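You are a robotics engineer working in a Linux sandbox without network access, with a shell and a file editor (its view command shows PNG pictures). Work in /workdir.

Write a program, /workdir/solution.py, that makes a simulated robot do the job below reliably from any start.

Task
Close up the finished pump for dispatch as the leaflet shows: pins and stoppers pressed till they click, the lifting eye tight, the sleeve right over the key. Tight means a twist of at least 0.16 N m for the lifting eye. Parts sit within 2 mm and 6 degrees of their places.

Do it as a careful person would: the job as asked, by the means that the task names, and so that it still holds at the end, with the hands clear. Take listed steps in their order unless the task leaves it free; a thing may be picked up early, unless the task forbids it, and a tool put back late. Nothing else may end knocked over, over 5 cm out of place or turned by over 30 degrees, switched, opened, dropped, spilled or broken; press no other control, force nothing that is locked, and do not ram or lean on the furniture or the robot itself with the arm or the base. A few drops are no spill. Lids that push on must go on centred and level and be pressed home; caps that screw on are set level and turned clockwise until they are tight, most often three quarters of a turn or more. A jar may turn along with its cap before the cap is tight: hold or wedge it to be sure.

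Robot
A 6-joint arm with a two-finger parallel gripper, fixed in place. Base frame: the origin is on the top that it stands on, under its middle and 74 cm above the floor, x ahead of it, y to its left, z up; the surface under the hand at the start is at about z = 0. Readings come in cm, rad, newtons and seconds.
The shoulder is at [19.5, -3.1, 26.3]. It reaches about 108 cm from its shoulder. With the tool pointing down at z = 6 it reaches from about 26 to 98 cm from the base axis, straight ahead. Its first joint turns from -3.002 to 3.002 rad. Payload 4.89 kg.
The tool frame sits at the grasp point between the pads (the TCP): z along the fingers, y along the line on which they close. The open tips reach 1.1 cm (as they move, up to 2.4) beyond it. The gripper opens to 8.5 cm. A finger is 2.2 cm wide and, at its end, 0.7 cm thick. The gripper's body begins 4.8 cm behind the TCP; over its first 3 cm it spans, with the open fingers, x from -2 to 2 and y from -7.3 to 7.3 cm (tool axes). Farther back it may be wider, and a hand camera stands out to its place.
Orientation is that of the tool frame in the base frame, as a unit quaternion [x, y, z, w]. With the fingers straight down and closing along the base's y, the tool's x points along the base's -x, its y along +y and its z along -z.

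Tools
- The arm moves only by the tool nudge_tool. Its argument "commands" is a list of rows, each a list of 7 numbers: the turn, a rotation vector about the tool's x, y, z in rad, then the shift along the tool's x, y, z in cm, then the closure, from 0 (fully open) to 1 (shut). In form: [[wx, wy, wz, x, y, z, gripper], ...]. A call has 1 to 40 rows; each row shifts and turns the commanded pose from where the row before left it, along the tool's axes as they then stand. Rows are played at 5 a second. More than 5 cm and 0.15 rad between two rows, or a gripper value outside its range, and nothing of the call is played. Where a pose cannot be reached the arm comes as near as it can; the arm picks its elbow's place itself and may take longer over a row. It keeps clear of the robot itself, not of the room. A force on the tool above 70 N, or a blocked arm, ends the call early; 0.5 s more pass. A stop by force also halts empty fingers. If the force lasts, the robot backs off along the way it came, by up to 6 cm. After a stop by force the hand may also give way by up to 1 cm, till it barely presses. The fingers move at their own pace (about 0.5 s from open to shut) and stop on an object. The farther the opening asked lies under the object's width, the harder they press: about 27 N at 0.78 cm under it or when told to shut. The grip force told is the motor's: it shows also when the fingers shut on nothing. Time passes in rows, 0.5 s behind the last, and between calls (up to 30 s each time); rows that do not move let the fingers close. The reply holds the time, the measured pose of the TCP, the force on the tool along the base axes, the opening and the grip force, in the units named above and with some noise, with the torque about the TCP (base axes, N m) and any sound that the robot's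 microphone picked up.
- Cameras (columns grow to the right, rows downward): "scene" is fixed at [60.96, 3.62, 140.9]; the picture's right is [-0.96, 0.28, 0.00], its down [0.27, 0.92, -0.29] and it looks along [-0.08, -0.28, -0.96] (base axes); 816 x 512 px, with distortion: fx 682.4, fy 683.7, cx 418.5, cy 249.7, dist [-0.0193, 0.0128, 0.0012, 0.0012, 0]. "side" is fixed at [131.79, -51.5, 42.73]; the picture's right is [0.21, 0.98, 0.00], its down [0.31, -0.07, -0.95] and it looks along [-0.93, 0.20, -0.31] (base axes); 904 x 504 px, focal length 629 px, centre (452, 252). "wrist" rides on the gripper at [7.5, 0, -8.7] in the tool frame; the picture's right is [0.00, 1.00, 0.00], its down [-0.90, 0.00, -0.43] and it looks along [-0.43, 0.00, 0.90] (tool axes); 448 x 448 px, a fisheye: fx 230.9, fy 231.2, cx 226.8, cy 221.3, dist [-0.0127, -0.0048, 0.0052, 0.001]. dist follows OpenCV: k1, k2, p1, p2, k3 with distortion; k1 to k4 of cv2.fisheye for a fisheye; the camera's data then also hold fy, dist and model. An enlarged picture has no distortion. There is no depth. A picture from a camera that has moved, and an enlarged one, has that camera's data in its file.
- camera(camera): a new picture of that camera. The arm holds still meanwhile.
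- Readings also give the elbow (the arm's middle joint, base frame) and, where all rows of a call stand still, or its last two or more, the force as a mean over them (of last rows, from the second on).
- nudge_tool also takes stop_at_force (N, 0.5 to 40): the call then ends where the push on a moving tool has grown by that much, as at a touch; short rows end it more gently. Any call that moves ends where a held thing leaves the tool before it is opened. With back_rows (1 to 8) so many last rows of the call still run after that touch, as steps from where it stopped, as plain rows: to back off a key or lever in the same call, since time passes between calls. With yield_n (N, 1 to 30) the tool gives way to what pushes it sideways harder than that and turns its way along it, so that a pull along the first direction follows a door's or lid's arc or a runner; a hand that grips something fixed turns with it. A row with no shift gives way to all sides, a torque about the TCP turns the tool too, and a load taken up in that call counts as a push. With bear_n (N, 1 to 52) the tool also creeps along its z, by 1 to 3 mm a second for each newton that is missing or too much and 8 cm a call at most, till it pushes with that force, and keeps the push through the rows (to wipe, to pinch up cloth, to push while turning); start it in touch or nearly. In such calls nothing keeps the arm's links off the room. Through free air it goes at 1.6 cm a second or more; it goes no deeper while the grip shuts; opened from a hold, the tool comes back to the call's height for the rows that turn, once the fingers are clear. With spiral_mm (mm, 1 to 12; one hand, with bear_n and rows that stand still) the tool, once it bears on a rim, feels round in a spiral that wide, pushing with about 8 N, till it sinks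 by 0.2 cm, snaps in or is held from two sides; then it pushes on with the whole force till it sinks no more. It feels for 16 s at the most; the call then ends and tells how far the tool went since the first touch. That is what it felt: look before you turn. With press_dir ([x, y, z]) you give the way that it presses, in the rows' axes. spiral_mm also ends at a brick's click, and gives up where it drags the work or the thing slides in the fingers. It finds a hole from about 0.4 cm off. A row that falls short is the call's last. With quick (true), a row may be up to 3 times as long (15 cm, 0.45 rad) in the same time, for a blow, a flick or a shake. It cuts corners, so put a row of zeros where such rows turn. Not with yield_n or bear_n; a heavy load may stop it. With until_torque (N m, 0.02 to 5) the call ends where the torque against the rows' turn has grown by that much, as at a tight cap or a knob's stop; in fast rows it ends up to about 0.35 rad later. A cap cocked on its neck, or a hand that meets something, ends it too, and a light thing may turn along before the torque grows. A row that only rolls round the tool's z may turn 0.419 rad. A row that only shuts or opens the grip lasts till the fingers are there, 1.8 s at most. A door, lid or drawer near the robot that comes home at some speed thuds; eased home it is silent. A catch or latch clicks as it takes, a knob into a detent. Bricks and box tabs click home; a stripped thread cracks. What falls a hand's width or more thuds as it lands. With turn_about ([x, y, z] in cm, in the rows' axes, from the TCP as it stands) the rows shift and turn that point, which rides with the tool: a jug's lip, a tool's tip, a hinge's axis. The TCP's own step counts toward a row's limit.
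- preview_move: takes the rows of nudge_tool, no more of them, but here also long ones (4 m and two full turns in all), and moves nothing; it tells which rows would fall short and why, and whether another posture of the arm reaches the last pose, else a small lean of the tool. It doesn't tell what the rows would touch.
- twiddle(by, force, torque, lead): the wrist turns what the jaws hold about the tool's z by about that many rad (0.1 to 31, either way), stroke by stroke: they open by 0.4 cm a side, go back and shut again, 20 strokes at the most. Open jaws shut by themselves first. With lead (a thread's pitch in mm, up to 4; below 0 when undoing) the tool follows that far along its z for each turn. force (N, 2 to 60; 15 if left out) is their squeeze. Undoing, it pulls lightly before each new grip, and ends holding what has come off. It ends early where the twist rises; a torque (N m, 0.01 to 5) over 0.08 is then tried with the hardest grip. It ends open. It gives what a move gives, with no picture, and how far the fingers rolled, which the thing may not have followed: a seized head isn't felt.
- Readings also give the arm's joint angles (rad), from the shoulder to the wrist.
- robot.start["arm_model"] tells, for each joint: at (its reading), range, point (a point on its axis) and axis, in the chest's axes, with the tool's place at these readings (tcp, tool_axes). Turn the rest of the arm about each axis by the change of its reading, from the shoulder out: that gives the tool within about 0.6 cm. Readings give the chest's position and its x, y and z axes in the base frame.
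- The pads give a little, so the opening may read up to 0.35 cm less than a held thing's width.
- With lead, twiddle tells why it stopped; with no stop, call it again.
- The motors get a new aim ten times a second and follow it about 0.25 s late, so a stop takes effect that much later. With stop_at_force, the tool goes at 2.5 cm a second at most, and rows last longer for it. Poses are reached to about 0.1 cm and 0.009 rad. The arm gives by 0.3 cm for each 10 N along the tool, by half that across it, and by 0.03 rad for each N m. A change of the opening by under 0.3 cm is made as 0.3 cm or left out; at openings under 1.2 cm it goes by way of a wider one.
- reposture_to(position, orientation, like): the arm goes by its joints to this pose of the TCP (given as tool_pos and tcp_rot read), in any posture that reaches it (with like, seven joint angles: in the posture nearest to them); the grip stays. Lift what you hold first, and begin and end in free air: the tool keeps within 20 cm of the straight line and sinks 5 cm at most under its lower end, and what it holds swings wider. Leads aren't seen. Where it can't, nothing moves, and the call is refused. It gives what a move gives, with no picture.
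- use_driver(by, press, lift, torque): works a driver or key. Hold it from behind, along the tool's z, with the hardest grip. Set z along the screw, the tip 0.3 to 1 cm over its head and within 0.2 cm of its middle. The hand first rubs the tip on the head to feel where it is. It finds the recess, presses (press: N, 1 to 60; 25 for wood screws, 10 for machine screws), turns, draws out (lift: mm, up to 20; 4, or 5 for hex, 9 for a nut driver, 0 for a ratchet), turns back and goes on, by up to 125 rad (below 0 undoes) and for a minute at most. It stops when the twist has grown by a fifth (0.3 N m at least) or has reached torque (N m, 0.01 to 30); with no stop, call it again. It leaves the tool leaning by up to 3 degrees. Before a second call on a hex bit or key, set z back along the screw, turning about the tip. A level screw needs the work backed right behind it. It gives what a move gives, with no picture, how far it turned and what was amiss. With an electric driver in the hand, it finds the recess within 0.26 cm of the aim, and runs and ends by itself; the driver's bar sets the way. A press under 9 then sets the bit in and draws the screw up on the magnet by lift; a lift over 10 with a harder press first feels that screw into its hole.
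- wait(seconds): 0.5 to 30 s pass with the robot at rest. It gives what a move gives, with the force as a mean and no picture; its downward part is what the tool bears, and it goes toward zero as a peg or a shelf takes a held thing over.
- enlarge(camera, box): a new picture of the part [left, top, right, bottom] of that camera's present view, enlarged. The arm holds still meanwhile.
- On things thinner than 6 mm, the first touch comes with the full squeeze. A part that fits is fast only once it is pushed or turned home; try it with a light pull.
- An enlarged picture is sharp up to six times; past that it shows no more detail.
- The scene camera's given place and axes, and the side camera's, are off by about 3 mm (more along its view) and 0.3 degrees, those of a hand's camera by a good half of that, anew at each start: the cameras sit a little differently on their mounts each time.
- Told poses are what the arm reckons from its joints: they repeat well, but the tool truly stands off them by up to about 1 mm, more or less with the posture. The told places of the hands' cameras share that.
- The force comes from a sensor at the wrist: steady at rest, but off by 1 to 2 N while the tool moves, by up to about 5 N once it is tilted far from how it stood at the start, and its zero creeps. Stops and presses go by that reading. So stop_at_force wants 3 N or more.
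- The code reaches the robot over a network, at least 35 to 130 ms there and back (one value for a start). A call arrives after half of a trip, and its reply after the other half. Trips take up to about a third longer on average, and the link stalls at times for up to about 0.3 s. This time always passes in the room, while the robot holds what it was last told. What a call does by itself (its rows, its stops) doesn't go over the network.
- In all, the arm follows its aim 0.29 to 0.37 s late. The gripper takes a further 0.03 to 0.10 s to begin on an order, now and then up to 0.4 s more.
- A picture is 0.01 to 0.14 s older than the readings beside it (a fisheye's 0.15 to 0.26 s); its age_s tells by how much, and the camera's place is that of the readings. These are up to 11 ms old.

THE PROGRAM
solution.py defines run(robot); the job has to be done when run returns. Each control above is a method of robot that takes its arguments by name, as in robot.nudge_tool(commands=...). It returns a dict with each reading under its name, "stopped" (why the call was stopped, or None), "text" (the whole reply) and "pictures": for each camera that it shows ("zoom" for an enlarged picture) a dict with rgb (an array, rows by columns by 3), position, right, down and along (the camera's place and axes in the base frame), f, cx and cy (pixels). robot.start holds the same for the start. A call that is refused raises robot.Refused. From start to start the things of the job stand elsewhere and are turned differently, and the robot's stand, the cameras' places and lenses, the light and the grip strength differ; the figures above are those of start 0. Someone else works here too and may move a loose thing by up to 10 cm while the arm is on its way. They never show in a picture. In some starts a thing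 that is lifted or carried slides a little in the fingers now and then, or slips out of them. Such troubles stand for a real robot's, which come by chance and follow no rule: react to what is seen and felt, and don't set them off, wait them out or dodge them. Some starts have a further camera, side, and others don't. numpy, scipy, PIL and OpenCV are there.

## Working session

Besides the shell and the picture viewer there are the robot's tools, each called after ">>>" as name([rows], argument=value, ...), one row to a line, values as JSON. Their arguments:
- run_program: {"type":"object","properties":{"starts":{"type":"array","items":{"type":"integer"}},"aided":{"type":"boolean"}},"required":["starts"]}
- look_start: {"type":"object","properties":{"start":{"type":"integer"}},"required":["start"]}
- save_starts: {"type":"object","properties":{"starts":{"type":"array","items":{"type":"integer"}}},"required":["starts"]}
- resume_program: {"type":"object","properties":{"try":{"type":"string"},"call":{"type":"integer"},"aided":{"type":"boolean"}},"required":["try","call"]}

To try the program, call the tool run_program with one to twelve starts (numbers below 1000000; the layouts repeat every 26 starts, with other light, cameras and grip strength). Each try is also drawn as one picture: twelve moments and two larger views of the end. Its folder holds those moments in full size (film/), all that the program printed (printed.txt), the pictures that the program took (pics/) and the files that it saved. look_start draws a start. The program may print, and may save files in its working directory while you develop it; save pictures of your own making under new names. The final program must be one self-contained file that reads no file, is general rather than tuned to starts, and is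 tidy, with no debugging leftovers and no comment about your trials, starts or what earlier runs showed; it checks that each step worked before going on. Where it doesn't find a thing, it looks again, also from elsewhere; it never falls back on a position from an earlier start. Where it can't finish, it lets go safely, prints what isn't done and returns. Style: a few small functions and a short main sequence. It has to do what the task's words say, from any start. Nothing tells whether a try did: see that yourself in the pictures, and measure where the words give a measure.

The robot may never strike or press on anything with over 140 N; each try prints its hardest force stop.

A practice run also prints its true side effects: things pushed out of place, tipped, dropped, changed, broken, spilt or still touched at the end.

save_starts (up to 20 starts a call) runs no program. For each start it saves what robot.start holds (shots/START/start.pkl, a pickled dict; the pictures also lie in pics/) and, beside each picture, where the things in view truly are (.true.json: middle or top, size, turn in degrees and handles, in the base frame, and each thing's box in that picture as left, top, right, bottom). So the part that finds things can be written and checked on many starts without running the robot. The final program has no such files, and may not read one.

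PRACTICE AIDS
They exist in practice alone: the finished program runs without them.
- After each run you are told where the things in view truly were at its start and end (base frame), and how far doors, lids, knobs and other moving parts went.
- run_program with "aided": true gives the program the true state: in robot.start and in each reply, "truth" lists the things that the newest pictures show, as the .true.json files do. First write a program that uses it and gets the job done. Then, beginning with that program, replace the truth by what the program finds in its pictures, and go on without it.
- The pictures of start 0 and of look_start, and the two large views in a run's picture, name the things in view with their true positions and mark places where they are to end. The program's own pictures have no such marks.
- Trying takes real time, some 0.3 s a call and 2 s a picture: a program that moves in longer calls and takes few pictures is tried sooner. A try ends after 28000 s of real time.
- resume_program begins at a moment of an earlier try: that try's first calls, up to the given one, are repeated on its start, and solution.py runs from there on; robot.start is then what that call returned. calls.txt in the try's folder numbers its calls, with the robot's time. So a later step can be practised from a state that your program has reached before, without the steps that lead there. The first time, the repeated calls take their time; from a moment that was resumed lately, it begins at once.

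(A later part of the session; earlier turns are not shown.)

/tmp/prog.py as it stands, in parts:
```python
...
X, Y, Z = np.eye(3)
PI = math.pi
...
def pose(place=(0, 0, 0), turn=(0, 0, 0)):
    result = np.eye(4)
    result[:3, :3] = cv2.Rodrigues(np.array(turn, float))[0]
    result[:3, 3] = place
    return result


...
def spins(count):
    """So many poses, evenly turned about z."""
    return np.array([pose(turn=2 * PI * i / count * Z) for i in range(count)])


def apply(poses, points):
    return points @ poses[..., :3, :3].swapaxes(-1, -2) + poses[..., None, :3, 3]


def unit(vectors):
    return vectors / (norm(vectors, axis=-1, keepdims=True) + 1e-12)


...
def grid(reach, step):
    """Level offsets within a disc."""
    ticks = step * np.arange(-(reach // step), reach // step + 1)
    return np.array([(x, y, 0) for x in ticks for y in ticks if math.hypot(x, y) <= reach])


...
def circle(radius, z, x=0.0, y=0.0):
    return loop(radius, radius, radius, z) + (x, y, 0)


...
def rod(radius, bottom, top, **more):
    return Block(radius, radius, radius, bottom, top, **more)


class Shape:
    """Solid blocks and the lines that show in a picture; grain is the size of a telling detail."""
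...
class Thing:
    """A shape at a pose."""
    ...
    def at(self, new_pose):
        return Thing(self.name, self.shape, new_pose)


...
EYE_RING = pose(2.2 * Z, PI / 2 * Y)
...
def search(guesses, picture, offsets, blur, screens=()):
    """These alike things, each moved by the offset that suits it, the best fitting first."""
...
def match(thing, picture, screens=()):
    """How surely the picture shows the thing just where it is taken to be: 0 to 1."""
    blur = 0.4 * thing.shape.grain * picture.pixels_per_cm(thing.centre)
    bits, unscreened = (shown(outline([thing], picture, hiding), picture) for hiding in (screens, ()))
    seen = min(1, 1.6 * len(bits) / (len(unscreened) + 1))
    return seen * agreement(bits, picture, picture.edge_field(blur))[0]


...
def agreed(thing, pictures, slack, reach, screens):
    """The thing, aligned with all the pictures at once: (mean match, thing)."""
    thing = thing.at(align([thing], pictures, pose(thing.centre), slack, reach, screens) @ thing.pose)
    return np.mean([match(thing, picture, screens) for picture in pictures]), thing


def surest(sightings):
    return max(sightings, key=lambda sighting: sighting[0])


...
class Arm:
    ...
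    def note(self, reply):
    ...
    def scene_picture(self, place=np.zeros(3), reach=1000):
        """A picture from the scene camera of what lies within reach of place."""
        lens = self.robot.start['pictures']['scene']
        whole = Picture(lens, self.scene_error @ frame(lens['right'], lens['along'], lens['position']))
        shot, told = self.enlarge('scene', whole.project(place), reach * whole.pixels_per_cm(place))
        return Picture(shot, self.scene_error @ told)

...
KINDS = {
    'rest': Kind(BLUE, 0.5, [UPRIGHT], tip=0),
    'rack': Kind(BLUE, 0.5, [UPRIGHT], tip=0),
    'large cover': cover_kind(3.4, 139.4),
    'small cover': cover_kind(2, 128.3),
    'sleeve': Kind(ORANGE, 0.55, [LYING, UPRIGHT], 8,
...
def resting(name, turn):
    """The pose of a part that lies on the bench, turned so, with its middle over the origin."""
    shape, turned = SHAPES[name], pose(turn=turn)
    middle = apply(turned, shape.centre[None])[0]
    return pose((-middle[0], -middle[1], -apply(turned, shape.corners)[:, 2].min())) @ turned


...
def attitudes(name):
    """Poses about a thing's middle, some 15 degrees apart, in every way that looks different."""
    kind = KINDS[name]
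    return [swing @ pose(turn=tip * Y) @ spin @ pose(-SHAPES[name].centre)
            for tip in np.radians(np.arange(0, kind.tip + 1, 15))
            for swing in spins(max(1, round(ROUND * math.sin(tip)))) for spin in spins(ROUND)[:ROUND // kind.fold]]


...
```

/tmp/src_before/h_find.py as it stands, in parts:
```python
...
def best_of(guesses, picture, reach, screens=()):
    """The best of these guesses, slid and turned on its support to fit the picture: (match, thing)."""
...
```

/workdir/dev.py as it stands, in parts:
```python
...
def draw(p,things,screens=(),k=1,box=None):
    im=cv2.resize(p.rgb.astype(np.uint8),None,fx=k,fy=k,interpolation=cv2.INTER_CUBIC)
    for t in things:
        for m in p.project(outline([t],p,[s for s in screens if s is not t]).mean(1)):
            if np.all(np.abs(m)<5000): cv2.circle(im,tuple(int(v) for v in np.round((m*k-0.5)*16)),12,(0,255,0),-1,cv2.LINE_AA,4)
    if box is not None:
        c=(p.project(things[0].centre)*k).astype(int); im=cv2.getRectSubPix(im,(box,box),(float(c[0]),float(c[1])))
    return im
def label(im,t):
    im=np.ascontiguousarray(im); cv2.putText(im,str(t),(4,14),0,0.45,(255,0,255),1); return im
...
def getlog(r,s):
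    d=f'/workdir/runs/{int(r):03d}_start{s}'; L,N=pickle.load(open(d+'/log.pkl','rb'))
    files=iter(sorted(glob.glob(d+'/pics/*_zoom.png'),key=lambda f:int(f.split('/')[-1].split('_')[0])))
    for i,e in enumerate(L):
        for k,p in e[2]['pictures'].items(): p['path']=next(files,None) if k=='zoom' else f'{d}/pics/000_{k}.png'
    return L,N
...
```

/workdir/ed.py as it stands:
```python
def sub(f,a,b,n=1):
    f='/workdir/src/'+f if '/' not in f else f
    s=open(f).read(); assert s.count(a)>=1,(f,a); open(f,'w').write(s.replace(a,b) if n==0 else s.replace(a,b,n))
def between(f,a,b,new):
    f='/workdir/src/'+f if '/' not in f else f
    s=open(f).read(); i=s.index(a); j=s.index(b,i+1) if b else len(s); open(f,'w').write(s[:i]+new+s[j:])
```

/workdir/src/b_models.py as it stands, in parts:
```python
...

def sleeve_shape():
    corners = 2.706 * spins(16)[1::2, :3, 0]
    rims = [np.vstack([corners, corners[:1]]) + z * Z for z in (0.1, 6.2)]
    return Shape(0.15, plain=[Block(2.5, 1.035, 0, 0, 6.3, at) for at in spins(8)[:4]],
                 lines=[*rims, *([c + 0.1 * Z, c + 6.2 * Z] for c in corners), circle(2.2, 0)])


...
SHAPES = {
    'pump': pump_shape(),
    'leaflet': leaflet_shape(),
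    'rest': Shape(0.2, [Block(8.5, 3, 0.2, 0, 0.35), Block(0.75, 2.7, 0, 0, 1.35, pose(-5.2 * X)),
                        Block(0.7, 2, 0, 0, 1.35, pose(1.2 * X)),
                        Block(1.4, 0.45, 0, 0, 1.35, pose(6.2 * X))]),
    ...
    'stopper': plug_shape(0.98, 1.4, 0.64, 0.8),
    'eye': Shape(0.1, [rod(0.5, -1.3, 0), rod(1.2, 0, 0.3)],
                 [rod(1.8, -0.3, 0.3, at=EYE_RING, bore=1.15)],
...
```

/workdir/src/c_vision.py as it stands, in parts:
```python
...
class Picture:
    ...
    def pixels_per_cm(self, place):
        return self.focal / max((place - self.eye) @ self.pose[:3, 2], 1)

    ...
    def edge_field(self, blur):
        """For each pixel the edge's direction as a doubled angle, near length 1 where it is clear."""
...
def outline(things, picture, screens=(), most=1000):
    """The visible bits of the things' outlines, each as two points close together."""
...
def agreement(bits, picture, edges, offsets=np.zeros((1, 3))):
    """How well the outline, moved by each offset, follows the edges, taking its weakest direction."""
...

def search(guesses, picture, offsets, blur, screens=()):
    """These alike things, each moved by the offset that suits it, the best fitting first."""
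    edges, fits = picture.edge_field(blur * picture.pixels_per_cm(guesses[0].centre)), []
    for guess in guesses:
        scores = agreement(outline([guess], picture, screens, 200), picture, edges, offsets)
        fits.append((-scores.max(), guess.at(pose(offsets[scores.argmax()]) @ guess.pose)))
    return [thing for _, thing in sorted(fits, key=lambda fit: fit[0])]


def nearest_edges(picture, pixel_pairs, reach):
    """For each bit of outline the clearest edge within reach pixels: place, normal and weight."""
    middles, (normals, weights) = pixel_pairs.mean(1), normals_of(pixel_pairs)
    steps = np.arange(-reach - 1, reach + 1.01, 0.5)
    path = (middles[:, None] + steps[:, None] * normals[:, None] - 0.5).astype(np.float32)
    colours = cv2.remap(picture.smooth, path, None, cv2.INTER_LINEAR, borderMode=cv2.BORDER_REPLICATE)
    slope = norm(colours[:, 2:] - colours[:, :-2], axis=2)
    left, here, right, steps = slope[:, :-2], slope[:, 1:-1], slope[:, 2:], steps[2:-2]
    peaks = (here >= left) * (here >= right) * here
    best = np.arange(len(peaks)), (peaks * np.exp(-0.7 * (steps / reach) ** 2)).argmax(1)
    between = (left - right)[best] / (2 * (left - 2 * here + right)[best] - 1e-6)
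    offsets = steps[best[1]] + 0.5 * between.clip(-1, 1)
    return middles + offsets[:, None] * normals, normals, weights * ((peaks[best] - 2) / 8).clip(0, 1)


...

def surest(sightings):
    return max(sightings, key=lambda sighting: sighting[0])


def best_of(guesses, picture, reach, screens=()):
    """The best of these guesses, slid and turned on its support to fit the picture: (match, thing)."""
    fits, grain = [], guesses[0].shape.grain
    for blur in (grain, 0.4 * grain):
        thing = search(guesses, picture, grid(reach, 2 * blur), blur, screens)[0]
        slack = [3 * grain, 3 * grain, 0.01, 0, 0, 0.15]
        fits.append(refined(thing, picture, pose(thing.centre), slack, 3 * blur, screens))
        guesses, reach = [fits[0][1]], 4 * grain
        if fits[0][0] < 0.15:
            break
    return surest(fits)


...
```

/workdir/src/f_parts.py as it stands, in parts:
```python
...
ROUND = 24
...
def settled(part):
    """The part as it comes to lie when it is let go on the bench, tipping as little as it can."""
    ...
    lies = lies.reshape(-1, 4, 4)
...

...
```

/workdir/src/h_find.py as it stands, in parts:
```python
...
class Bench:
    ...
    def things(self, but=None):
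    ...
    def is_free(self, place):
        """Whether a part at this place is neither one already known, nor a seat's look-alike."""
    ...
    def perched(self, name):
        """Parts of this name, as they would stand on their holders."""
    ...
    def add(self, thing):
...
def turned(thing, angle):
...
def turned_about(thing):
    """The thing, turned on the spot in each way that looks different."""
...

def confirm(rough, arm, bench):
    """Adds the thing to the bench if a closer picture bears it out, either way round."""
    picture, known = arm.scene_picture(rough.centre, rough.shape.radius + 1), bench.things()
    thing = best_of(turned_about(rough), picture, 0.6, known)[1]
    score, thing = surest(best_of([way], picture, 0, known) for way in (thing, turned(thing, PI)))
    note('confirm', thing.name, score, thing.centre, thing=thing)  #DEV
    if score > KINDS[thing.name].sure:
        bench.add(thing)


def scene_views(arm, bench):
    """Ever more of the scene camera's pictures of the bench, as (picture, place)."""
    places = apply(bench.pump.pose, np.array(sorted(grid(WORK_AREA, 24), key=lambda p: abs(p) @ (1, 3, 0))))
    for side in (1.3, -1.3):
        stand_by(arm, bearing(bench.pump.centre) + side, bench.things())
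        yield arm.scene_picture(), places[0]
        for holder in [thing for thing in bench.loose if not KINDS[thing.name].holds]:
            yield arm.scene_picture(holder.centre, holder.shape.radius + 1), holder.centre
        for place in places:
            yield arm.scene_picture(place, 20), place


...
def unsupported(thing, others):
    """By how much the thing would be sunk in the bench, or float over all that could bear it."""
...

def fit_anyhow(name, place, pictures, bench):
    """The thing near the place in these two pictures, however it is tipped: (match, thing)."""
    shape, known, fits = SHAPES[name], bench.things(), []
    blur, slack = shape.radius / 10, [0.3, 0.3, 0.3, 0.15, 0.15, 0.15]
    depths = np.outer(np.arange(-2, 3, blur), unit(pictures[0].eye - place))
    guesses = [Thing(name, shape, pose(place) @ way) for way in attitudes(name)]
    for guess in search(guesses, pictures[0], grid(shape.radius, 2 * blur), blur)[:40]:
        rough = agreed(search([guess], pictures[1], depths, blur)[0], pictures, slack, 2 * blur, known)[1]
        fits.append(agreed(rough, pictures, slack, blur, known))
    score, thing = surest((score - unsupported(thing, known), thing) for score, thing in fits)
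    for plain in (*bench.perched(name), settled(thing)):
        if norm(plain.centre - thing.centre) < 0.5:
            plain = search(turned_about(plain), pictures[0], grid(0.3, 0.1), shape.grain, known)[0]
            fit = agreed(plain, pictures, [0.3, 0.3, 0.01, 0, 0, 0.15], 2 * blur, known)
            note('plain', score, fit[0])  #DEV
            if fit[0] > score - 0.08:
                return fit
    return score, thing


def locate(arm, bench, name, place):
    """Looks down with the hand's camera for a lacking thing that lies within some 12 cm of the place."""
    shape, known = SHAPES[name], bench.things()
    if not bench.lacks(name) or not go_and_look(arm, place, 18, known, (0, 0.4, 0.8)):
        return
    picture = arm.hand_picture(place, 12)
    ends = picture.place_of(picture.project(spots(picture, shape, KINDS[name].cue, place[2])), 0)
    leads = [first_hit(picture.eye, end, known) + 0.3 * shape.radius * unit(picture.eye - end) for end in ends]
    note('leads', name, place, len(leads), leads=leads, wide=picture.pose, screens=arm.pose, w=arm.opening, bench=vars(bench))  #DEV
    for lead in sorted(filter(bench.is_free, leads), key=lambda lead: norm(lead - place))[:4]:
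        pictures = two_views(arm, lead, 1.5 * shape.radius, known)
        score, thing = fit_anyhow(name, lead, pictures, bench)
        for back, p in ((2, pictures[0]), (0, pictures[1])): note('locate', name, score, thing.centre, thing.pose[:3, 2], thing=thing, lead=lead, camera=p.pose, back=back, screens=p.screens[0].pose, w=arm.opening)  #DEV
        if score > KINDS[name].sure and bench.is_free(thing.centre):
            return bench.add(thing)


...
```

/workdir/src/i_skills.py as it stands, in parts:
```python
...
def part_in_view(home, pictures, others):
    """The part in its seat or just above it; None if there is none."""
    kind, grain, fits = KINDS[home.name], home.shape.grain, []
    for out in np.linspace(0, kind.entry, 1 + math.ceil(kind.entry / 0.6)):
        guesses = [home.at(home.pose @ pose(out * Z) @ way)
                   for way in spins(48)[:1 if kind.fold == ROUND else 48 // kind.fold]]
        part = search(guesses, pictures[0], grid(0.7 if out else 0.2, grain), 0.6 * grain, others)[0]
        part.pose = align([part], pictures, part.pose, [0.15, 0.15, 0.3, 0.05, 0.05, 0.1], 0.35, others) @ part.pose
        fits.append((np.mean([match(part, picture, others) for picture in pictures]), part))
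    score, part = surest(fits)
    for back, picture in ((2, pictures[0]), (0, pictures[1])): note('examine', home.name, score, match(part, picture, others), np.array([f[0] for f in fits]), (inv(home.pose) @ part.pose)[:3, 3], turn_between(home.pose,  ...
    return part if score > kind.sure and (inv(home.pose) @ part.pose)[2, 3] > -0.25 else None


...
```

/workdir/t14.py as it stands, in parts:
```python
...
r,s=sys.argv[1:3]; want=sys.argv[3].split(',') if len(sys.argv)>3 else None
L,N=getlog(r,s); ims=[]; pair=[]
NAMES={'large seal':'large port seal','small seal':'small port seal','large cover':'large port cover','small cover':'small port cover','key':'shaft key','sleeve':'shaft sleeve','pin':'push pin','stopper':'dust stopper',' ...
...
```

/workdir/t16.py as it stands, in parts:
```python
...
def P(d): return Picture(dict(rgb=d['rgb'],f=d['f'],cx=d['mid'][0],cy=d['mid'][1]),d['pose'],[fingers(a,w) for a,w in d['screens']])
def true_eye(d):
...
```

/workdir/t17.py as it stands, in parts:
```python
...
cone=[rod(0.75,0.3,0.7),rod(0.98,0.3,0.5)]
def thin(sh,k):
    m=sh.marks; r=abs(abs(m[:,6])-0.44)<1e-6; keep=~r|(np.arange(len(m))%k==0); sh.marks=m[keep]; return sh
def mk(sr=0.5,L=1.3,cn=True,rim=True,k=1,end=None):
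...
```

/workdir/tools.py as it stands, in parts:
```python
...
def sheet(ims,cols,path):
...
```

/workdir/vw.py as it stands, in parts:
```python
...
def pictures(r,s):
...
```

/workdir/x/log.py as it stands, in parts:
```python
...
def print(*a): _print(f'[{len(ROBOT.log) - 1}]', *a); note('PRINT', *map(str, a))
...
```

```bash
cd /workdir && export OPENBLAS_NUM_THREADS=1 && python - <<'E'
s=open('t17.py').read()
i=s.index('def thin'); j=s.index('R={k')
s=s[:i]+'''def mk(sr=0.47,L=1.24,n=24,R=1.46,tr=0.44,end=0,col=0.3,top=(0.75,0.7),cr=1.2):
    return Shape(0.1,[rod(sr,-L,0,bevel=end),rod(cr,0,col)],[*ring,*cone],[circle(*top)],[(apply(EYE_RING@spin,np.array([(R,-0.05,0),(R,0.05,0)])),tr) for spin in spins(n)])
V={'base':mk(),'n18':mk(n=18),'sr.44':mk(sr=0.44),'L1.18':mk(L=1.18),'end':mk(L=1.3,end=0.08),'tr.42':mk(tr=0.42),'R1.43':mk(R=1.43),'col.33':mk(col=0.33),'top':mk(top=(0.72,0.75)),'cr':mk(cr=1.17)}
'''+s[j:]
open('t17.py','w').write(s)
E
python t17.py
```

```text
base [0.668 0.257 1.17  0.41 ] [0.528 0.057 0.018 0.125] [0.798 0.466 3.298 0.498] [0.057 0.098 0.125 0.131 0.139]
n18 [0.659 0.294 1.139 0.364] [0.496 0.087 0.058 0.119] [0.819 0.477 3.204 0.463] [0.087 0.136 0.155 0.162 0.181]
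sr.44 [0.667 0.256 1.112 0.411] [0.553 0.094 0.171 0.126] [0.786 0.506 3.271 0.511] [0.094 0.106 0.126 0.129 0.14 ]
L1.18 [0.666 0.256 1.098 0.41 ] [0.512 0.07  0.073 0.103] [0.798 0.488 3.095 0.496] [0.07  0.075 0.124 0.129 0.131]
end [0.655 0.255 1.223 0.4  ] [0.489 0.026 0.013 0.1  ] [0.796 0.494 3.384 0.463] [0.026 0.113 0.121 0.134 0.137]
tr.42 [0.673 0.262 1.265 0.41 ] [0.504 0.068 0.029 0.118] [0.812 0.501 3.409 0.505] [0.068 0.08  0.123 0.129 0.137]
R1.43 [0.666 0.261 0.903 0.405] [0.531 0.058 0.102 0.122] [0.807 0.485 2.255 0.49 ] [0.058 0.104 0.119 0.151 0.156]
col.33 [0.671 0.26  1.268 0.411] [0.528 0.057 0.005 0.119] [0.8   0.478 3.857 0.483] [0.057 0.113 0.137 0.143 0.162]
top [0.666 0.255 1.31  0.411] [0.505 0.055 0.022 0.119] [0.801 0.467 3.905 0.503] [0.055 0.07  0.102 0.107 0.141]
cr [0.661 0.249 1.243 0.412] [0.536 0.07  0.055 0.098] [0.805 0.485 3.187 0.507] [0.07  0.106 0.107 0.111 0.123]
```

```bash
cd /workdir && export OPENBLAS_NUM_THREADS=1 && python - <<'E'
from ed import *
between('b_models.py',"    'eye': Shape(","    'key':","    'eye': eye_shape(),\n")
sub('b_models.py','def sleeve_shape():','''def eye_shape():
    """Its ring looks the same whichever way the shank points, and so is only dotted."""
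    dots = apply(EYE_RING @ spins(18), np.array([(1.45, -0.05, 0), (1.45, 0.05, 0)]))
    return Shape(0.1, [rod(0.46, -1.24, 0), rod(1.2, 0, 0.3)],
                 [rod(1.8, -0.3, 0.3, at=EYE_RING, bore=1.15), rod(0.98, 0.3, 0.5), rod(0.75, 0.3, 0.7)],
                 [circle(0.75, 0.7)], [(dot, 0.43) for dot in dots])


def sleeve_shape():''')
sub('b_models.py','rod(0.46, -1.24, 0), rod(1.2','rod(0.46, -1.25, 0), rod(1.2')
between('h_find.py','def confirm(','def scene_views','''def refit(rough, picture, screens):
    """The thing, slid and turned any way round on its support to fit the picture: (match, thing)."""
    thing = best_of(turned_about(rough), picture, min(2, rough.shape.radius), screens)[1]
    return surest(best_of([way], picture, 0, screens) for way in (thing, turned(thing, PI)))


def confirm(rough, arm, bench):
    """Adds the thing to the bench if a closer picture bears it out."""
    score, thing = refit(rough, arm.scene_picture(rough.centre, rough.shape.radius + 1.5), bench.things())
    note('confirm', thing.name, score, thing.centre, thing=thing)  #DEV
    if score > KINDS[thing.name].sure and bench.is_free(thing.centre):
        bench.add(thing)


''')
between('h_find.py','def fit_anyhow(','def locate(','''def fit_anyhow(name, place, pictures, bench):
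    """The thing near the place in these two pictures, lying plainly or else tipped any way: (match, thing)."""
    shape, known, fits = SHAPES[name], bench.things(), []
    plain = [thing for thing in bench.perched(name) if norm(thing.centre - place) < 2.5]
    plain += [Thing(name, shape, pose(place * (1, 1, 0)) @ resting(name, turn)) for turn in KINDS[name].rests]
    for thing, picture in itertools.product(plain, pictures):
        fits.append(agreed(refit(thing, picture, known)[1], pictures, [0.3, 0.3, 0.01, 0, 0, 0.15], 0.3, known))
    note('plain', np.array([f[0] for f in fits]))  #DEV
    blur, slack = shape.radius / BLURS, [0.3, 0.3, 0.3, 0.15, 0.15, 0.15]
    depths = np.outer(np.arange(-2, 3, blur), unit(pictures[0].eye - place))
    guesses = [Thing(name, shape, pose(place) @ way) for way in attitudes(name)]
    for guess in search(guesses, pictures[0], grid(shape.radius, 2 * blur), blur)[:40]:
        rough = agreed(search([guess], pictures[1], depths, blur)[0], pictures, slack, 3 * blur, known)[1]
        score, thing = agreed(rough, pictures, slack, blur, known)
        fits.append((score - 0.1 - unsupported(thing, known), thing))
    note('free', max(f[0] for f in fits[-40:]) + 0.1, surest(fits[-40:])[1].centre)  #DEV
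    return surest(fits)


BLURS = 15
''')
s=open('t14.py').read().replace("L,N=getlog(r,s)","import dev; dev.note=lambda *a,**k: print('   ',*a)\nL,N=getlog(r,s)")
open('t14.py','w').write(s)
E
cat > t18.py <<'E'
from t16 import *
bad=0;S=[]
for d in D:
    p=P(d); t=best_of([true_eye(d)],p,0.4)[1]; c=apply(t.pose,2.2*Z[None])[0]
    for a in (3.0,1.0):
        sc,u=refit(t.at(pose(c,a*Z)@pose(-c)@t.pose),p,()); S.append(sc)
        if norm(u.centre-t.centre)>0.2: print(d['run'],d['tag'],a,round(sc,2),round(match(t,p),2),u.centre-t.centre)
print(min(S),np.mean(S))
E
python t18.py & python t14.py 27 27 78,136,192,293,355,386,419,445,489,531,579,610,658,690; wait
```

```text
(27, 27, 489) locate 3.0 0.38 0.64 [ 0.09  -0.419 -0.   ]
(27, 27, 531) locate 1.0 0.47 0.6 [-0.198 -0.417  0.   ]
(27, 27, 550) hover 3.0 0.4 0.52 [ 1.414 -0.561 -0.   ]
(27, 27, 550) hover 1.0 0.4 0.52 [ 1.409 -0.561 -0.   ]
0.3799543605937185 0.6518748779980087
    plain [0.074 0.079 0.012 0.157 0.091 0.522]
    free 0.9235987375853008 [23.176 -3.698  1.42 ]
78 large cover 0.82 [23.176 -3.698  1.42 ] tilt 0 | truth ([23.1, -3.6, 1.5], 0) 17 s
    plain [0.024 0.104 0.077 0.007 0.136 0.143]
    free 0.9283617559475332 [ 43.07  -12.758   1.497]
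136 small cover 0.83 [ 43.07  -12.758   1.497] tilt 0 | truth ([43.0, -12.7, 1.5], 0) 15 s
    plain [0.437 0.234]
    free 0.4940743468842017 [85.444 -9.445  0.736]
192 pin 0.44 [85.397 -9.452  0.701] tilt 90 | truth ([85.3, -9.4, 0.7], 90) 3 s
    plain [0.752 0.643 0.258 0.272 0.453 0.572]
    free 0.866726471965936 [82.557 15.782  1.264]
293 stopper 0.77 [82.557 15.782  1.264] tilt 2 | truth ([82.5, 15.8, 1.1], 0) 4 s
    plain [0.559 0.555]
    free 0.3051261693684714 [81.764 11.747  2.358]
355 eye 0.56 [81.106 12.855  0.951] tilt 102 | truth ([81.1, 12.7, 0.9], 103) 9 s
    plain [0.577 0.549]
    free 0.36033850108270504 [81.785 12.044  2.452]
386 eye 0.58 [81.105 12.836  0.951] tilt 102 | truth ([81.1, 12.7, 0.9], 103) 9 s
    plain [0.684 0.686]
    free 0.43362573732102194 [44.021 -9.222  2.533]
419 eye 0.69 [43.252 -8.669  0.951] tilt 102 | truth ([43.3, -8.6, 0.9], 102) 10 s
    plain [0.587 0.588]
    free 0.3120750386510608 [43.773 -9.535  2.184]
445 eye 0.59 [43.266 -8.661  0.95 ] tilt 102 | truth ([43.3, -8.6, 0.9], 102) 9 s
    plain [0.722 0.717]
    free 0.03215692410545931 [44.487 -8.814  1.968]
489 eye 0.72 [43.764 -8.409  0.95 ] tilt 102 | truth ([43.8, -8.4, 0.9], 102) 9 s
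    plain [0.651 0.64 ]
    free -0.12970925049417134 [44.031 -8.823  1.8  ]
531 eye 0.65 [43.772 -8.42   0.95 ] tilt 102 | truth ([43.8, -8.4, 0.9], 102) 9 s
    plain [0.667 0.675]
    free 0.47101081697668457 [44.488 -8.828  2.491]
579 eye 0.67 [43.853 -8.083  0.951] tilt 102 | truth ([43.9, -8.1, 0.9], 102) 10 s
    plain [0.68 0.68]
    free -0.17658082123058202 [44.434 -9.247  1.688]
610 eye 0.68 [43.917 -8.48   0.951] tilt 102 | truth ([44.0, -8.5, 0.9], 103) 10 s
    plain [0.171 0.069]
    free 0.2211489575023343 [46.343 -7.353  2.025]
658 eye 0.17 [46.858 -6.555  0.95 ] tilt 102 | truth ([45.5, -6.7, 0.9], 102) 11 s
    plain [0.622 0.618]
    free 0.4538737957645691 [46.354 -7.491  2.535]
690 eye 0.62 [45.578 -7.109  0.951] tilt 102 | truth ([45.6, -7.1, 0.9], 103) 10 s
```

```bash
cd /workdir && export OPENBLAS_NUM_THREADS=1 && python - <<'E'
from ed import *
between('c_vision.py','def search(','def nearest_edges','''def placed(thing, picture, offsets, blur, screens=()):
    """The thing, moved by the offset with which it follows the picture's edges best: (match, thing)."""
    edges = picture.edge_field(blur * picture.pixels_per_cm(thing.centre))
    scores = agreement(outline([thing], picture, screens, 200), picture, edges, offsets)
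    return scores.max(), thing.at(pose(offsets[scores.argmax()]) @ thing.pose)


def surest(sightings):
    return max(sightings, key=lambda sighting: sighting[0])


def search(guesses, picture, offsets, blur, screens=()):
    """Of these alike things, each moved by any of the offsets, the one that fits best."""
    return surest(placed(guess, picture, offsets, blur, screens) for guess in guesses)[1]


''')
s=open('src/c_vision.py').read(); a='def surest(sightings):\n    return max(sightings, key=lambda sighting: sighting[0])\n\n\n'; i=s.rindex(a); open('src/c_vision.py','w').write(s[:i]+s[i+len(a):])
sub('c_vision.py','blur, screens)[0]\n','blur, screens)\n')
sub('i_skills.py','others)[0]\n','others)\n'); sub('i_skills.py','screens)[0]\n','screens)\n')
between('h_find.py','def fit_anyhow(','def locate(','''def fit_freely(name, place, pictures, known):
    """The thing near the place in these two pictures, tipped in any way: (match, thing)."""
    shape, rough, fits = SHAPES[name], [], []
    blur, slack = shape.radius / BLURS, [0.3, 0.3, 0.3, 0.15, 0.15, 0.15]
    offsets = grid(shape.radius, 2 * blur)
    depths = np.outer(np.arange(-2, 3, blur), unit(pictures[0].eye - place))
    for way in attitudes(name):
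        first, thing = placed(Thing(name, shape, pose(place) @ way), pictures[0], offsets, blur)
        second, thing = placed(thing, pictures[1], depths, blur)
        rough.append((first + second, thing))
    for _, thing in sorted(rough, key=lambda fit: -fit[0])[:40]:
        for reach in (3 * blur, blur):
            score, thing = agreed(thing, pictures, slack, reach, known)
        fits.append((score - unsupported(thing, known), thing))
    note('rank', np.argmax([f[0] for f in fits]))  #DEV
    return surest(fits)


def fit_anyhow(name, place, pictures, bench):
    """The thing near the place, on its holder or on the bench unless it is plainly tipped: (match, thing)."""
    known = bench.things()
    score, tipped = fit_freely(name, place, pictures, known)
    plain = [thing for thing in bench.perched(name) if norm(thing.centre - tipped.centre) < 1]
    plain += [tipped.at(pose(tipped.centre * (1, 1, 0)) @ resting(name, turn)) for turn in KINDS[name].rests]
    fits = [agreed(refit(thing, picture, known)[1], pictures, [0.3, 0.3, 0.01, 0, 0, 0.15], 0.3, known)
            for thing in plain for picture in pictures]
    note('free', score, tipped.centre, 'plain', np.array([f[0] for f in fits]))  #DEV
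    return surest([(score - 0.1, tipped), *fits])


BLURS = float(__import__('os').environ.get('BL', 15))
''')
E
C=78,136,192,293,355,386,419,445,489,531,579,610,658,690; BL=12 python t14.py 27 27 $C > /tmp/a.txt & BL=18 python t14.py 27 27 $C > /tmp/b.txt; wait; paste - - - < /tmp/a.txt | cut -c1-230; echo; paste - - - < /tmp/b.txt | cut -c1-230
```

```text
    rank 14	    free 0.9235256333611508 [23.176 -3.698  1.421] plain [0.922 0.92  0.328 0.252 0.447 0.511]	78 large cover 0.92 [23.183 -3.696  1.45 ] tilt 0 | truth ([23.1, -3.6, 1.5], 0) 23 s
    rank 38	    free 0.928575577880909 [ 43.071 -12.759   1.495] plain [0.925 0.923 0.203 0.122 0.451 0.31 ]	136 small cover 0.92 [ 43.069 -12.761   1.452] tilt 0 | truth ([43.0, -12.7, 1.5], 0) 20 s
    rank 20	    free 0.4909126474603409 [85.443 -9.446  0.736] plain [0.446 0.057]	192 pin 0.45 [85.398 -9.452  0.701] tilt 90 | truth ([85.3, -9.4, 0.7], 90) 4 s
    rank 5	    free 0.8605159045896686 [82.556 15.798  1.247] plain [0.741 0.66  0.265 0.294 0.457 0.572]	293 stopper 0.76 [82.556 15.798  1.247] tilt 2 | truth ([82.5, 15.8, 1.1], 0) 4 s
    rank 17	    free 0.331617044444239 [81.825 11.885  2.57 ] plain [0.563 0.557]	355 eye 0.56 [81.108 12.856  0.951] tilt 102 | truth ([81.1, 12.7, 0.9], 103) 13 s
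    rank 37	    free 0.3645046685750842 [81.693 12.041  2.528] plain [0.577 0.55 ]	386 eye 0.58 [81.106 12.836  0.951] tilt 102 | truth ([81.1, 12.7, 0.9], 103) 13 s
    rank 4	    free 0.009287822719694416 [43.82  -8.865  1.945] plain [0.684 0.687]	419 eye 0.69 [43.252 -8.67   0.951] tilt 102 | truth ([43.3, -8.6, 0.9], 102) 14 s
    rank 0	    free 0.16365848672805733 [44.033 -8.626  2.288] plain [0.588 0.587]	445 eye 0.59 [43.267 -8.662  0.95 ] tilt 102 | truth ([43.3, -8.6, 0.9], 102) 13 s
    rank 0	    free 0.40965374384032177 [44.34  -8.723  2.668] plain [0.722 0.722]	489 eye 0.72 [43.763 -8.41   0.95 ] tilt 102 | truth ([43.8, -8.4, 0.9], 102) 12 s
    rank 35	    free 0.2825382927982836 [44.548 -8.852  2.297] plain [0.655 0.65 ]	531 eye 0.65 [43.77  -8.423  0.95 ] tilt 102 | truth ([43.8, -8.4, 0.9], 102) 12 s
    rank 0	    free 0.3402764107507 [44.447 -8.467  2.249] plain [0.667 0.668]	579 eye 0.67 [43.853 -8.081  0.951] tilt 102 | truth ([43.9, -8.1, 0.9], 102) 13 s
    rank 7	    free 0.3438146922388203 [44.633 -8.8    2.273] plain [0.679 0.682]	610 eye 0.68 [43.917 -8.48   0.951] tilt 102 | truth ([44.0, -8.5, 0.9], 103) 13 s
    rank 34	    free 0.3227997056537844 [46.216 -6.788  2.295] plain [0.649 0.645]	658 eye 0.65 [45.41  -6.707  0.95 ] tilt 102 | truth ([45.5, -6.7, 0.9], 102) 14 s
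    rank 28	    free 0.3621146492887805 [46.058 -7.395  2.344] plain [0.614 0.619]	690 eye 0.62 [45.578 -7.104  0.951] tilt 102 | truth ([45.6, -7.1, 0.9], 103) 14 s

    rank 1	    free 0.9225254712065329 [23.176 -3.697  1.423] plain [0.921 0.919 0.328 0.272 0.437 0.517]	78 large cover 0.92 [23.184 -3.697  1.45 ] tilt 0 | truth ([23.1, -3.6, 1.5], 0) 25 s
    rank 17	    free 0.9282928368253099 [ 43.071 -12.758   1.496] plain [0.923 0.925 0.205 0.126 0.45  0.309]	136 small cover 0.92 [ 43.069 -12.761   1.452] tilt 0 | truth ([43.0, -12.7, 1.5], 0) 22 s
    rank 9	    free 0.49674439745791055 [85.446 -9.445  0.735] plain [0.441 0.082]	192 pin 0.44 [85.397 -9.452  0.701] tilt 90 | truth ([85.3, -9.4, 0.7], 90) 4 s
    rank 0	    free 0.8677894922704055 [82.559 15.784  1.26 ] plain [0.746 0.643 0.265 0.25  0.454 0.572]	293 stopper 0.77 [82.559 15.784  1.26 ] tilt 2 | truth ([82.5, 15.8, 1.1], 0) 4 s
    rank 10	    free 0.3890080382231836 [81.817 11.737  2.262] plain [0.563 0.561]	355 eye 0.56 [81.108 12.855  0.951] tilt 102 | truth ([81.1, 12.7, 0.9], 103) 15 s
    rank 17	    free 0.37616889830107975 [81.812 12.088  2.503] plain [0.577 0.556]	386 eye 0.58 [81.105 12.835  0.951] tilt 102 | truth ([81.1, 12.7, 0.9], 103) 15 s
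    rank 0	    free 0.010313693917801514 [44.02  -8.714  1.983] plain [0.688 0.699]	419 eye 0.7 [43.253 -8.667  0.951] tilt 102 | truth ([43.3, -8.6, 0.9], 102) 16 s
    rank 2	    free 0.24107604162109725 [43.926 -8.836  2.254] plain [0.588 0.588]	445 eye 0.59 [43.266 -8.661  0.951] tilt 102 | truth ([43.3, -8.6, 0.9], 102) 14 s
    rank 37	    free -0.09723087065348868 [44.369 -9.152  1.896] plain [0.722 0.71 ]	489 eye 0.72 [43.763 -8.409  0.95 ] tilt 102 | truth ([43.8, -8.4, 0.9], 102) 13 s
    rank 6	    free -0.013571500555673077 [44.007 -8.904  1.972] plain [0.651 0.651]	531 eye 0.65 [43.77 -8.42  0.95] tilt 102 | truth ([43.8, -8.4, 0.9], 102) 14 s
    rank 39	    free 0.104006913312639 [44.889 -8.619  2.09 ] plain [0.668 0.665]	579 eye 0.67 [43.851 -8.084  0.95 ] tilt 102 | truth ([43.9, -8.1, 0.9], 102) 15 s
    rank 12	    free -0.1425234241564668 [44.512 -8.537  1.841] plain [0.681 0.42 ]	610 eye 0.68 [43.916 -8.481  0.951] tilt 102 | truth ([44.0, -8.5, 0.9], 103) 15 s
    rank 34	    free 0.042402184040316815 [46.562 -6.979  1.893] plain [0.65  0.646]	658 eye 0.65 [45.41  -6.707  0.95 ] tilt 102 | truth ([45.5, -6.7, 0.9], 102) 15 s
    rank 22	    free 0.1149112914999963 [46.032 -7.473  2.087] plain [0.621 0.622]	690 eye 0.62 [45.577 -7.117  0.951] tilt 102 | truth ([45.6, -7.1, 0.9], 103) 15 s
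```

```bash
cd /workdir && export OPENBLAS_NUM_THREADS=1 && python - <<'E'
from ed import *
between('f_parts.py','def attitudes(','def settled(','''def attitudes(name, tip):
    """Poses about a thing's middle, tipped by this angle, in ways that are some 15 degrees apart."""
    return [swing @ pose(turn=tip * Y) @ spin @ pose(-SHAPES[name].centre)
            for swing in spins(max(1, round(ROUND * math.sin(tip))))
            for spin in spins(ROUND)[:ROUND // KINDS[name].fold]]


''')
between('h_find.py','def fit_freely(','def fit_anyhow(','''def fit_freely(name, place, pictures, known):
    """The thing near the place in these two pictures, tipped in any way: (match, thing)."""
    shape, fits = SHAPES[name], []
    blur, slack = shape.radius / BLURS, [0.3, 0.3, 0.3, 0.15, 0.15, 0.15]
    offsets = grid(shape.radius, 2 * blur)
    depths = np.outer(np.arange(-2, 3, blur), unit(pictures[0].eye - place))

    def rough(way):
        first, thing = placed(Thing(name, shape, pose(place) @ way), pictures[0], offsets, blur)
        second, thing = placed(thing, pictures[1], depths, blur)
        return first + second, thing

    for tip in np.radians(np.arange(0, KINDS[name].tip + 1, 15)):
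        for _, thing in sorted(map(rough, attitudes(name, tip)), key=lambda fit: -fit[0])[:5]:
            for reach in (3 * blur, blur):
                score, thing = agreed(thing, pictures, slack, reach, known)
            fits.append((score - unsupported(thing, known), thing))
    note('rank', np.argmax([f[0] for f in fits]))  #DEV
    return surest(fits)


''')
E
C=293,355,386,419,445,489,531,579,610,658,690; BL=13 python t14.py 27 27 $C > /tmp/a.txt & BL=20 python t14.py 27 27 $C > /tmp/b.txt; wait; paste - - - < /tmp/a.txt | cut -c1-230; echo; paste - - - < /tmp/b.txt | cut -c1-230
```

```text
    rank 4	    free 0.8609244162973242 [82.551 15.791  1.259] plain [0.744 0.656 0.261 0.26  0.457 0.572]	293 stopper 0.76 [82.551 15.791  1.259] tilt 2 | truth ([82.5, 15.8, 1.1], 0) 5 s
    rank 34	    free 0.4255555436103568 [81.165 12.627  1.268] plain [0.565 0.563]	355 eye 0.57 [81.108 12.855  0.951] tilt 102 | truth ([81.1, 12.7, 0.9], 103) 15 s
    rank 32	    free 0.573857896277658 [81.095 12.799  1.021] plain [0.578 0.548]	386 eye 0.58 [81.106 12.836  0.951] tilt 102 | truth ([81.1, 12.7, 0.9], 103) 14 s
    rank 35	    free 0.6877378145346899 [43.256 -8.659  0.956] plain [0.696 0.687]	419 eye 0.7 [43.252 -8.67   0.951] tilt 102 | truth ([43.3, -8.6, 0.9], 102) 15 s
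    rank 36	    free 0.622245210803703 [43.261 -8.673  0.999] plain [0.588 0.587]	445 eye 0.59 [43.266 -8.663  0.951] tilt 102 | truth ([43.3, -8.6, 0.9], 102) 16 s
    rank 35	    free 0.7216032254559095 [43.782 -8.411  0.994] plain [0.722 0.716]	489 eye 0.72 [43.763 -8.411  0.95 ] tilt 102 | truth ([43.8, -8.4, 0.9], 102) 15 s
    rank 37	    free 0.609416760925769 [43.82  -8.445  1.104] plain [0.655 0.65 ]	531 eye 0.66 [43.77  -8.421  0.95 ] tilt 102 | truth ([43.8, -8.4, 0.9], 102) 15 s
    rank 37	    free 0.5734738250866429 [43.895 -8.099  0.934] plain [0.668 0.669]	579 eye 0.67 [43.852 -8.082  0.951] tilt 102 | truth ([43.9, -8.1, 0.9], 102) 15 s
    rank 34	    free 0.7077517042975215 [43.918 -8.483  0.973] plain [0.683 0.416]	610 eye 0.68 [43.917 -8.48   0.951] tilt 102 | truth ([44.0, -8.5, 0.9], 103) 16 s
    rank 43	    free 0.3588671314918866 [46.252 -7.238  2.194] plain [0.645 0.649]	658 eye 0.65 [45.41  -6.707  0.951] tilt 102 | truth ([45.5, -6.7, 0.9], 102) 17 s
    rank 35	    free 0.611043429093993 [45.564 -7.127  1.042] plain [0.622 0.623]	690 eye 0.62 [45.578 -7.117  0.951] tilt 102 | truth ([45.6, -7.1, 0.9], 103) 16 s

    rank 0	    free 0.8656446399511375 [82.552 15.777  1.266] plain [0.744 0.638 0.259 0.273 0.454 0.571]	293 stopper 0.77 [82.552 15.777  1.266] tilt 1 | truth ([82.5, 15.8, 1.1], 0) 5 s
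    rank 32	    free 0.43184974565912004 [81.171 12.657  1.231] plain [0.561 0.563]	355 eye 0.56 [81.053 12.741  0.951] tilt 102 | truth ([81.1, 12.7, 0.9], 103) 16 s
    rank 33	    free 0.617724579818914 [81.092 12.802  1.021] plain [0.577 0.554]	386 eye 0.58 [81.106 12.836  0.951] tilt 102 | truth ([81.1, 12.7, 0.9], 103) 16 s
    rank 32	    free 0.6965192108836562 [43.255 -8.658  0.958] plain [0.686 0.685]	419 eye 0.69 [43.252 -8.671  0.951] tilt 102 | truth ([43.3, -8.6, 0.9], 102) 18 s
    rank 35	    free 0.6197585909576863 [43.261 -8.675  1.001] plain [0.588 0.587]	445 eye 0.59 [43.266 -8.661  0.95 ] tilt 102 | truth ([43.3, -8.6, 0.9], 102) 17 s
    rank 38	    free 0.7137037467458114 [43.78  -8.419  0.998] plain [0.723 0.713]	489 eye 0.72 [43.762 -8.412  0.95 ] tilt 102 | truth ([43.8, -8.4, 0.9], 102) 17 s
    rank 36	    free 0.6091880249000311 [43.819 -8.443  1.096] plain [0.655 0.474]	531 eye 0.66 [43.767 -8.43   0.95 ] tilt 102 | truth ([43.8, -8.4, 0.9], 102) 17 s
    rank 36	    free 0.4931056270856704 [43.885 -8.176  1.188] plain [0.668 0.669]	579 eye 0.67 [43.854 -8.082  0.95 ] tilt 102 | truth ([43.9, -8.1, 0.9], 102) 18 s
    rank 35	    free 0.7113337158608093 [43.917 -8.484  0.972] plain [0.682 0.397]	610 eye 0.68 [43.917 -8.48   0.951] tilt 102 | truth ([44.0, -8.5, 0.9], 103) 18 s
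    rank 48	    free 0.4045602666907688 [46.451 -6.647  2.572] plain [0.65  0.649]	658 eye 0.65 [45.409 -6.707  0.95 ] tilt 102 | truth ([45.5, -6.7, 0.9], 102) 18 s
    rank 37	    free 0.6109526803852817 [45.563 -7.127  1.043] plain [0.617 0.621]	690 eye 0.62 [45.577 -7.119  0.951] tilt 102 | truth ([45.6, -7.1, 0.9], 103) 18 s
```

```bash
cd /workdir && export OPENBLAS_NUM_THREADS=1 && python - <<'E'
from ed import *
sub('h_find.py',"BLURS = float(__import__('os').environ.get('BL', 15))\n","")
sub('h_find.py',"shape.radius / BLURS","shape.radius / 14")
E
grep -n -B3 -A3 "^def locate" src/h_find.py | head; cat > t19.py <<'E'
from vw import *
ims=[]
for r,s in [(27,27),(24,12)]:
  for i,a,k,p in pictures(r,s):
    if a[1]=='stopper' and a[0] in('locate','hover','hand','examine') or (r,i) in[(27,190),(27,235)]:
        t=k['thing']
        if a[0]=='locate' and a[1]=='stopper': t=t.at(pose((82.53,15.8,0.8))); t=best_of([t],p,0.3)[1]
        kk=110/p.pixels_per_cm(t.centre); ims.append(label(draw(p,[t],k=kk,box=400),f'{i} {a[0]}'))
sheet(ims[:15],5,'v/a.png')
E
python t19.py
```

```text
260-    return surest([(score - 0.1, tipped), *fits])
261-
262-
263:def locate(arm, bench, name, place):
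264-    """Looks down with the hand's camera for a lacking thing that lies within some 12 cm of the place."""
265-    shape, known = SHAPES[name], bench.things()
266-    if not bench.lacks(name) or not go_and_look(arm, place, 18, known, (0, 0.4, 0.8)):
```

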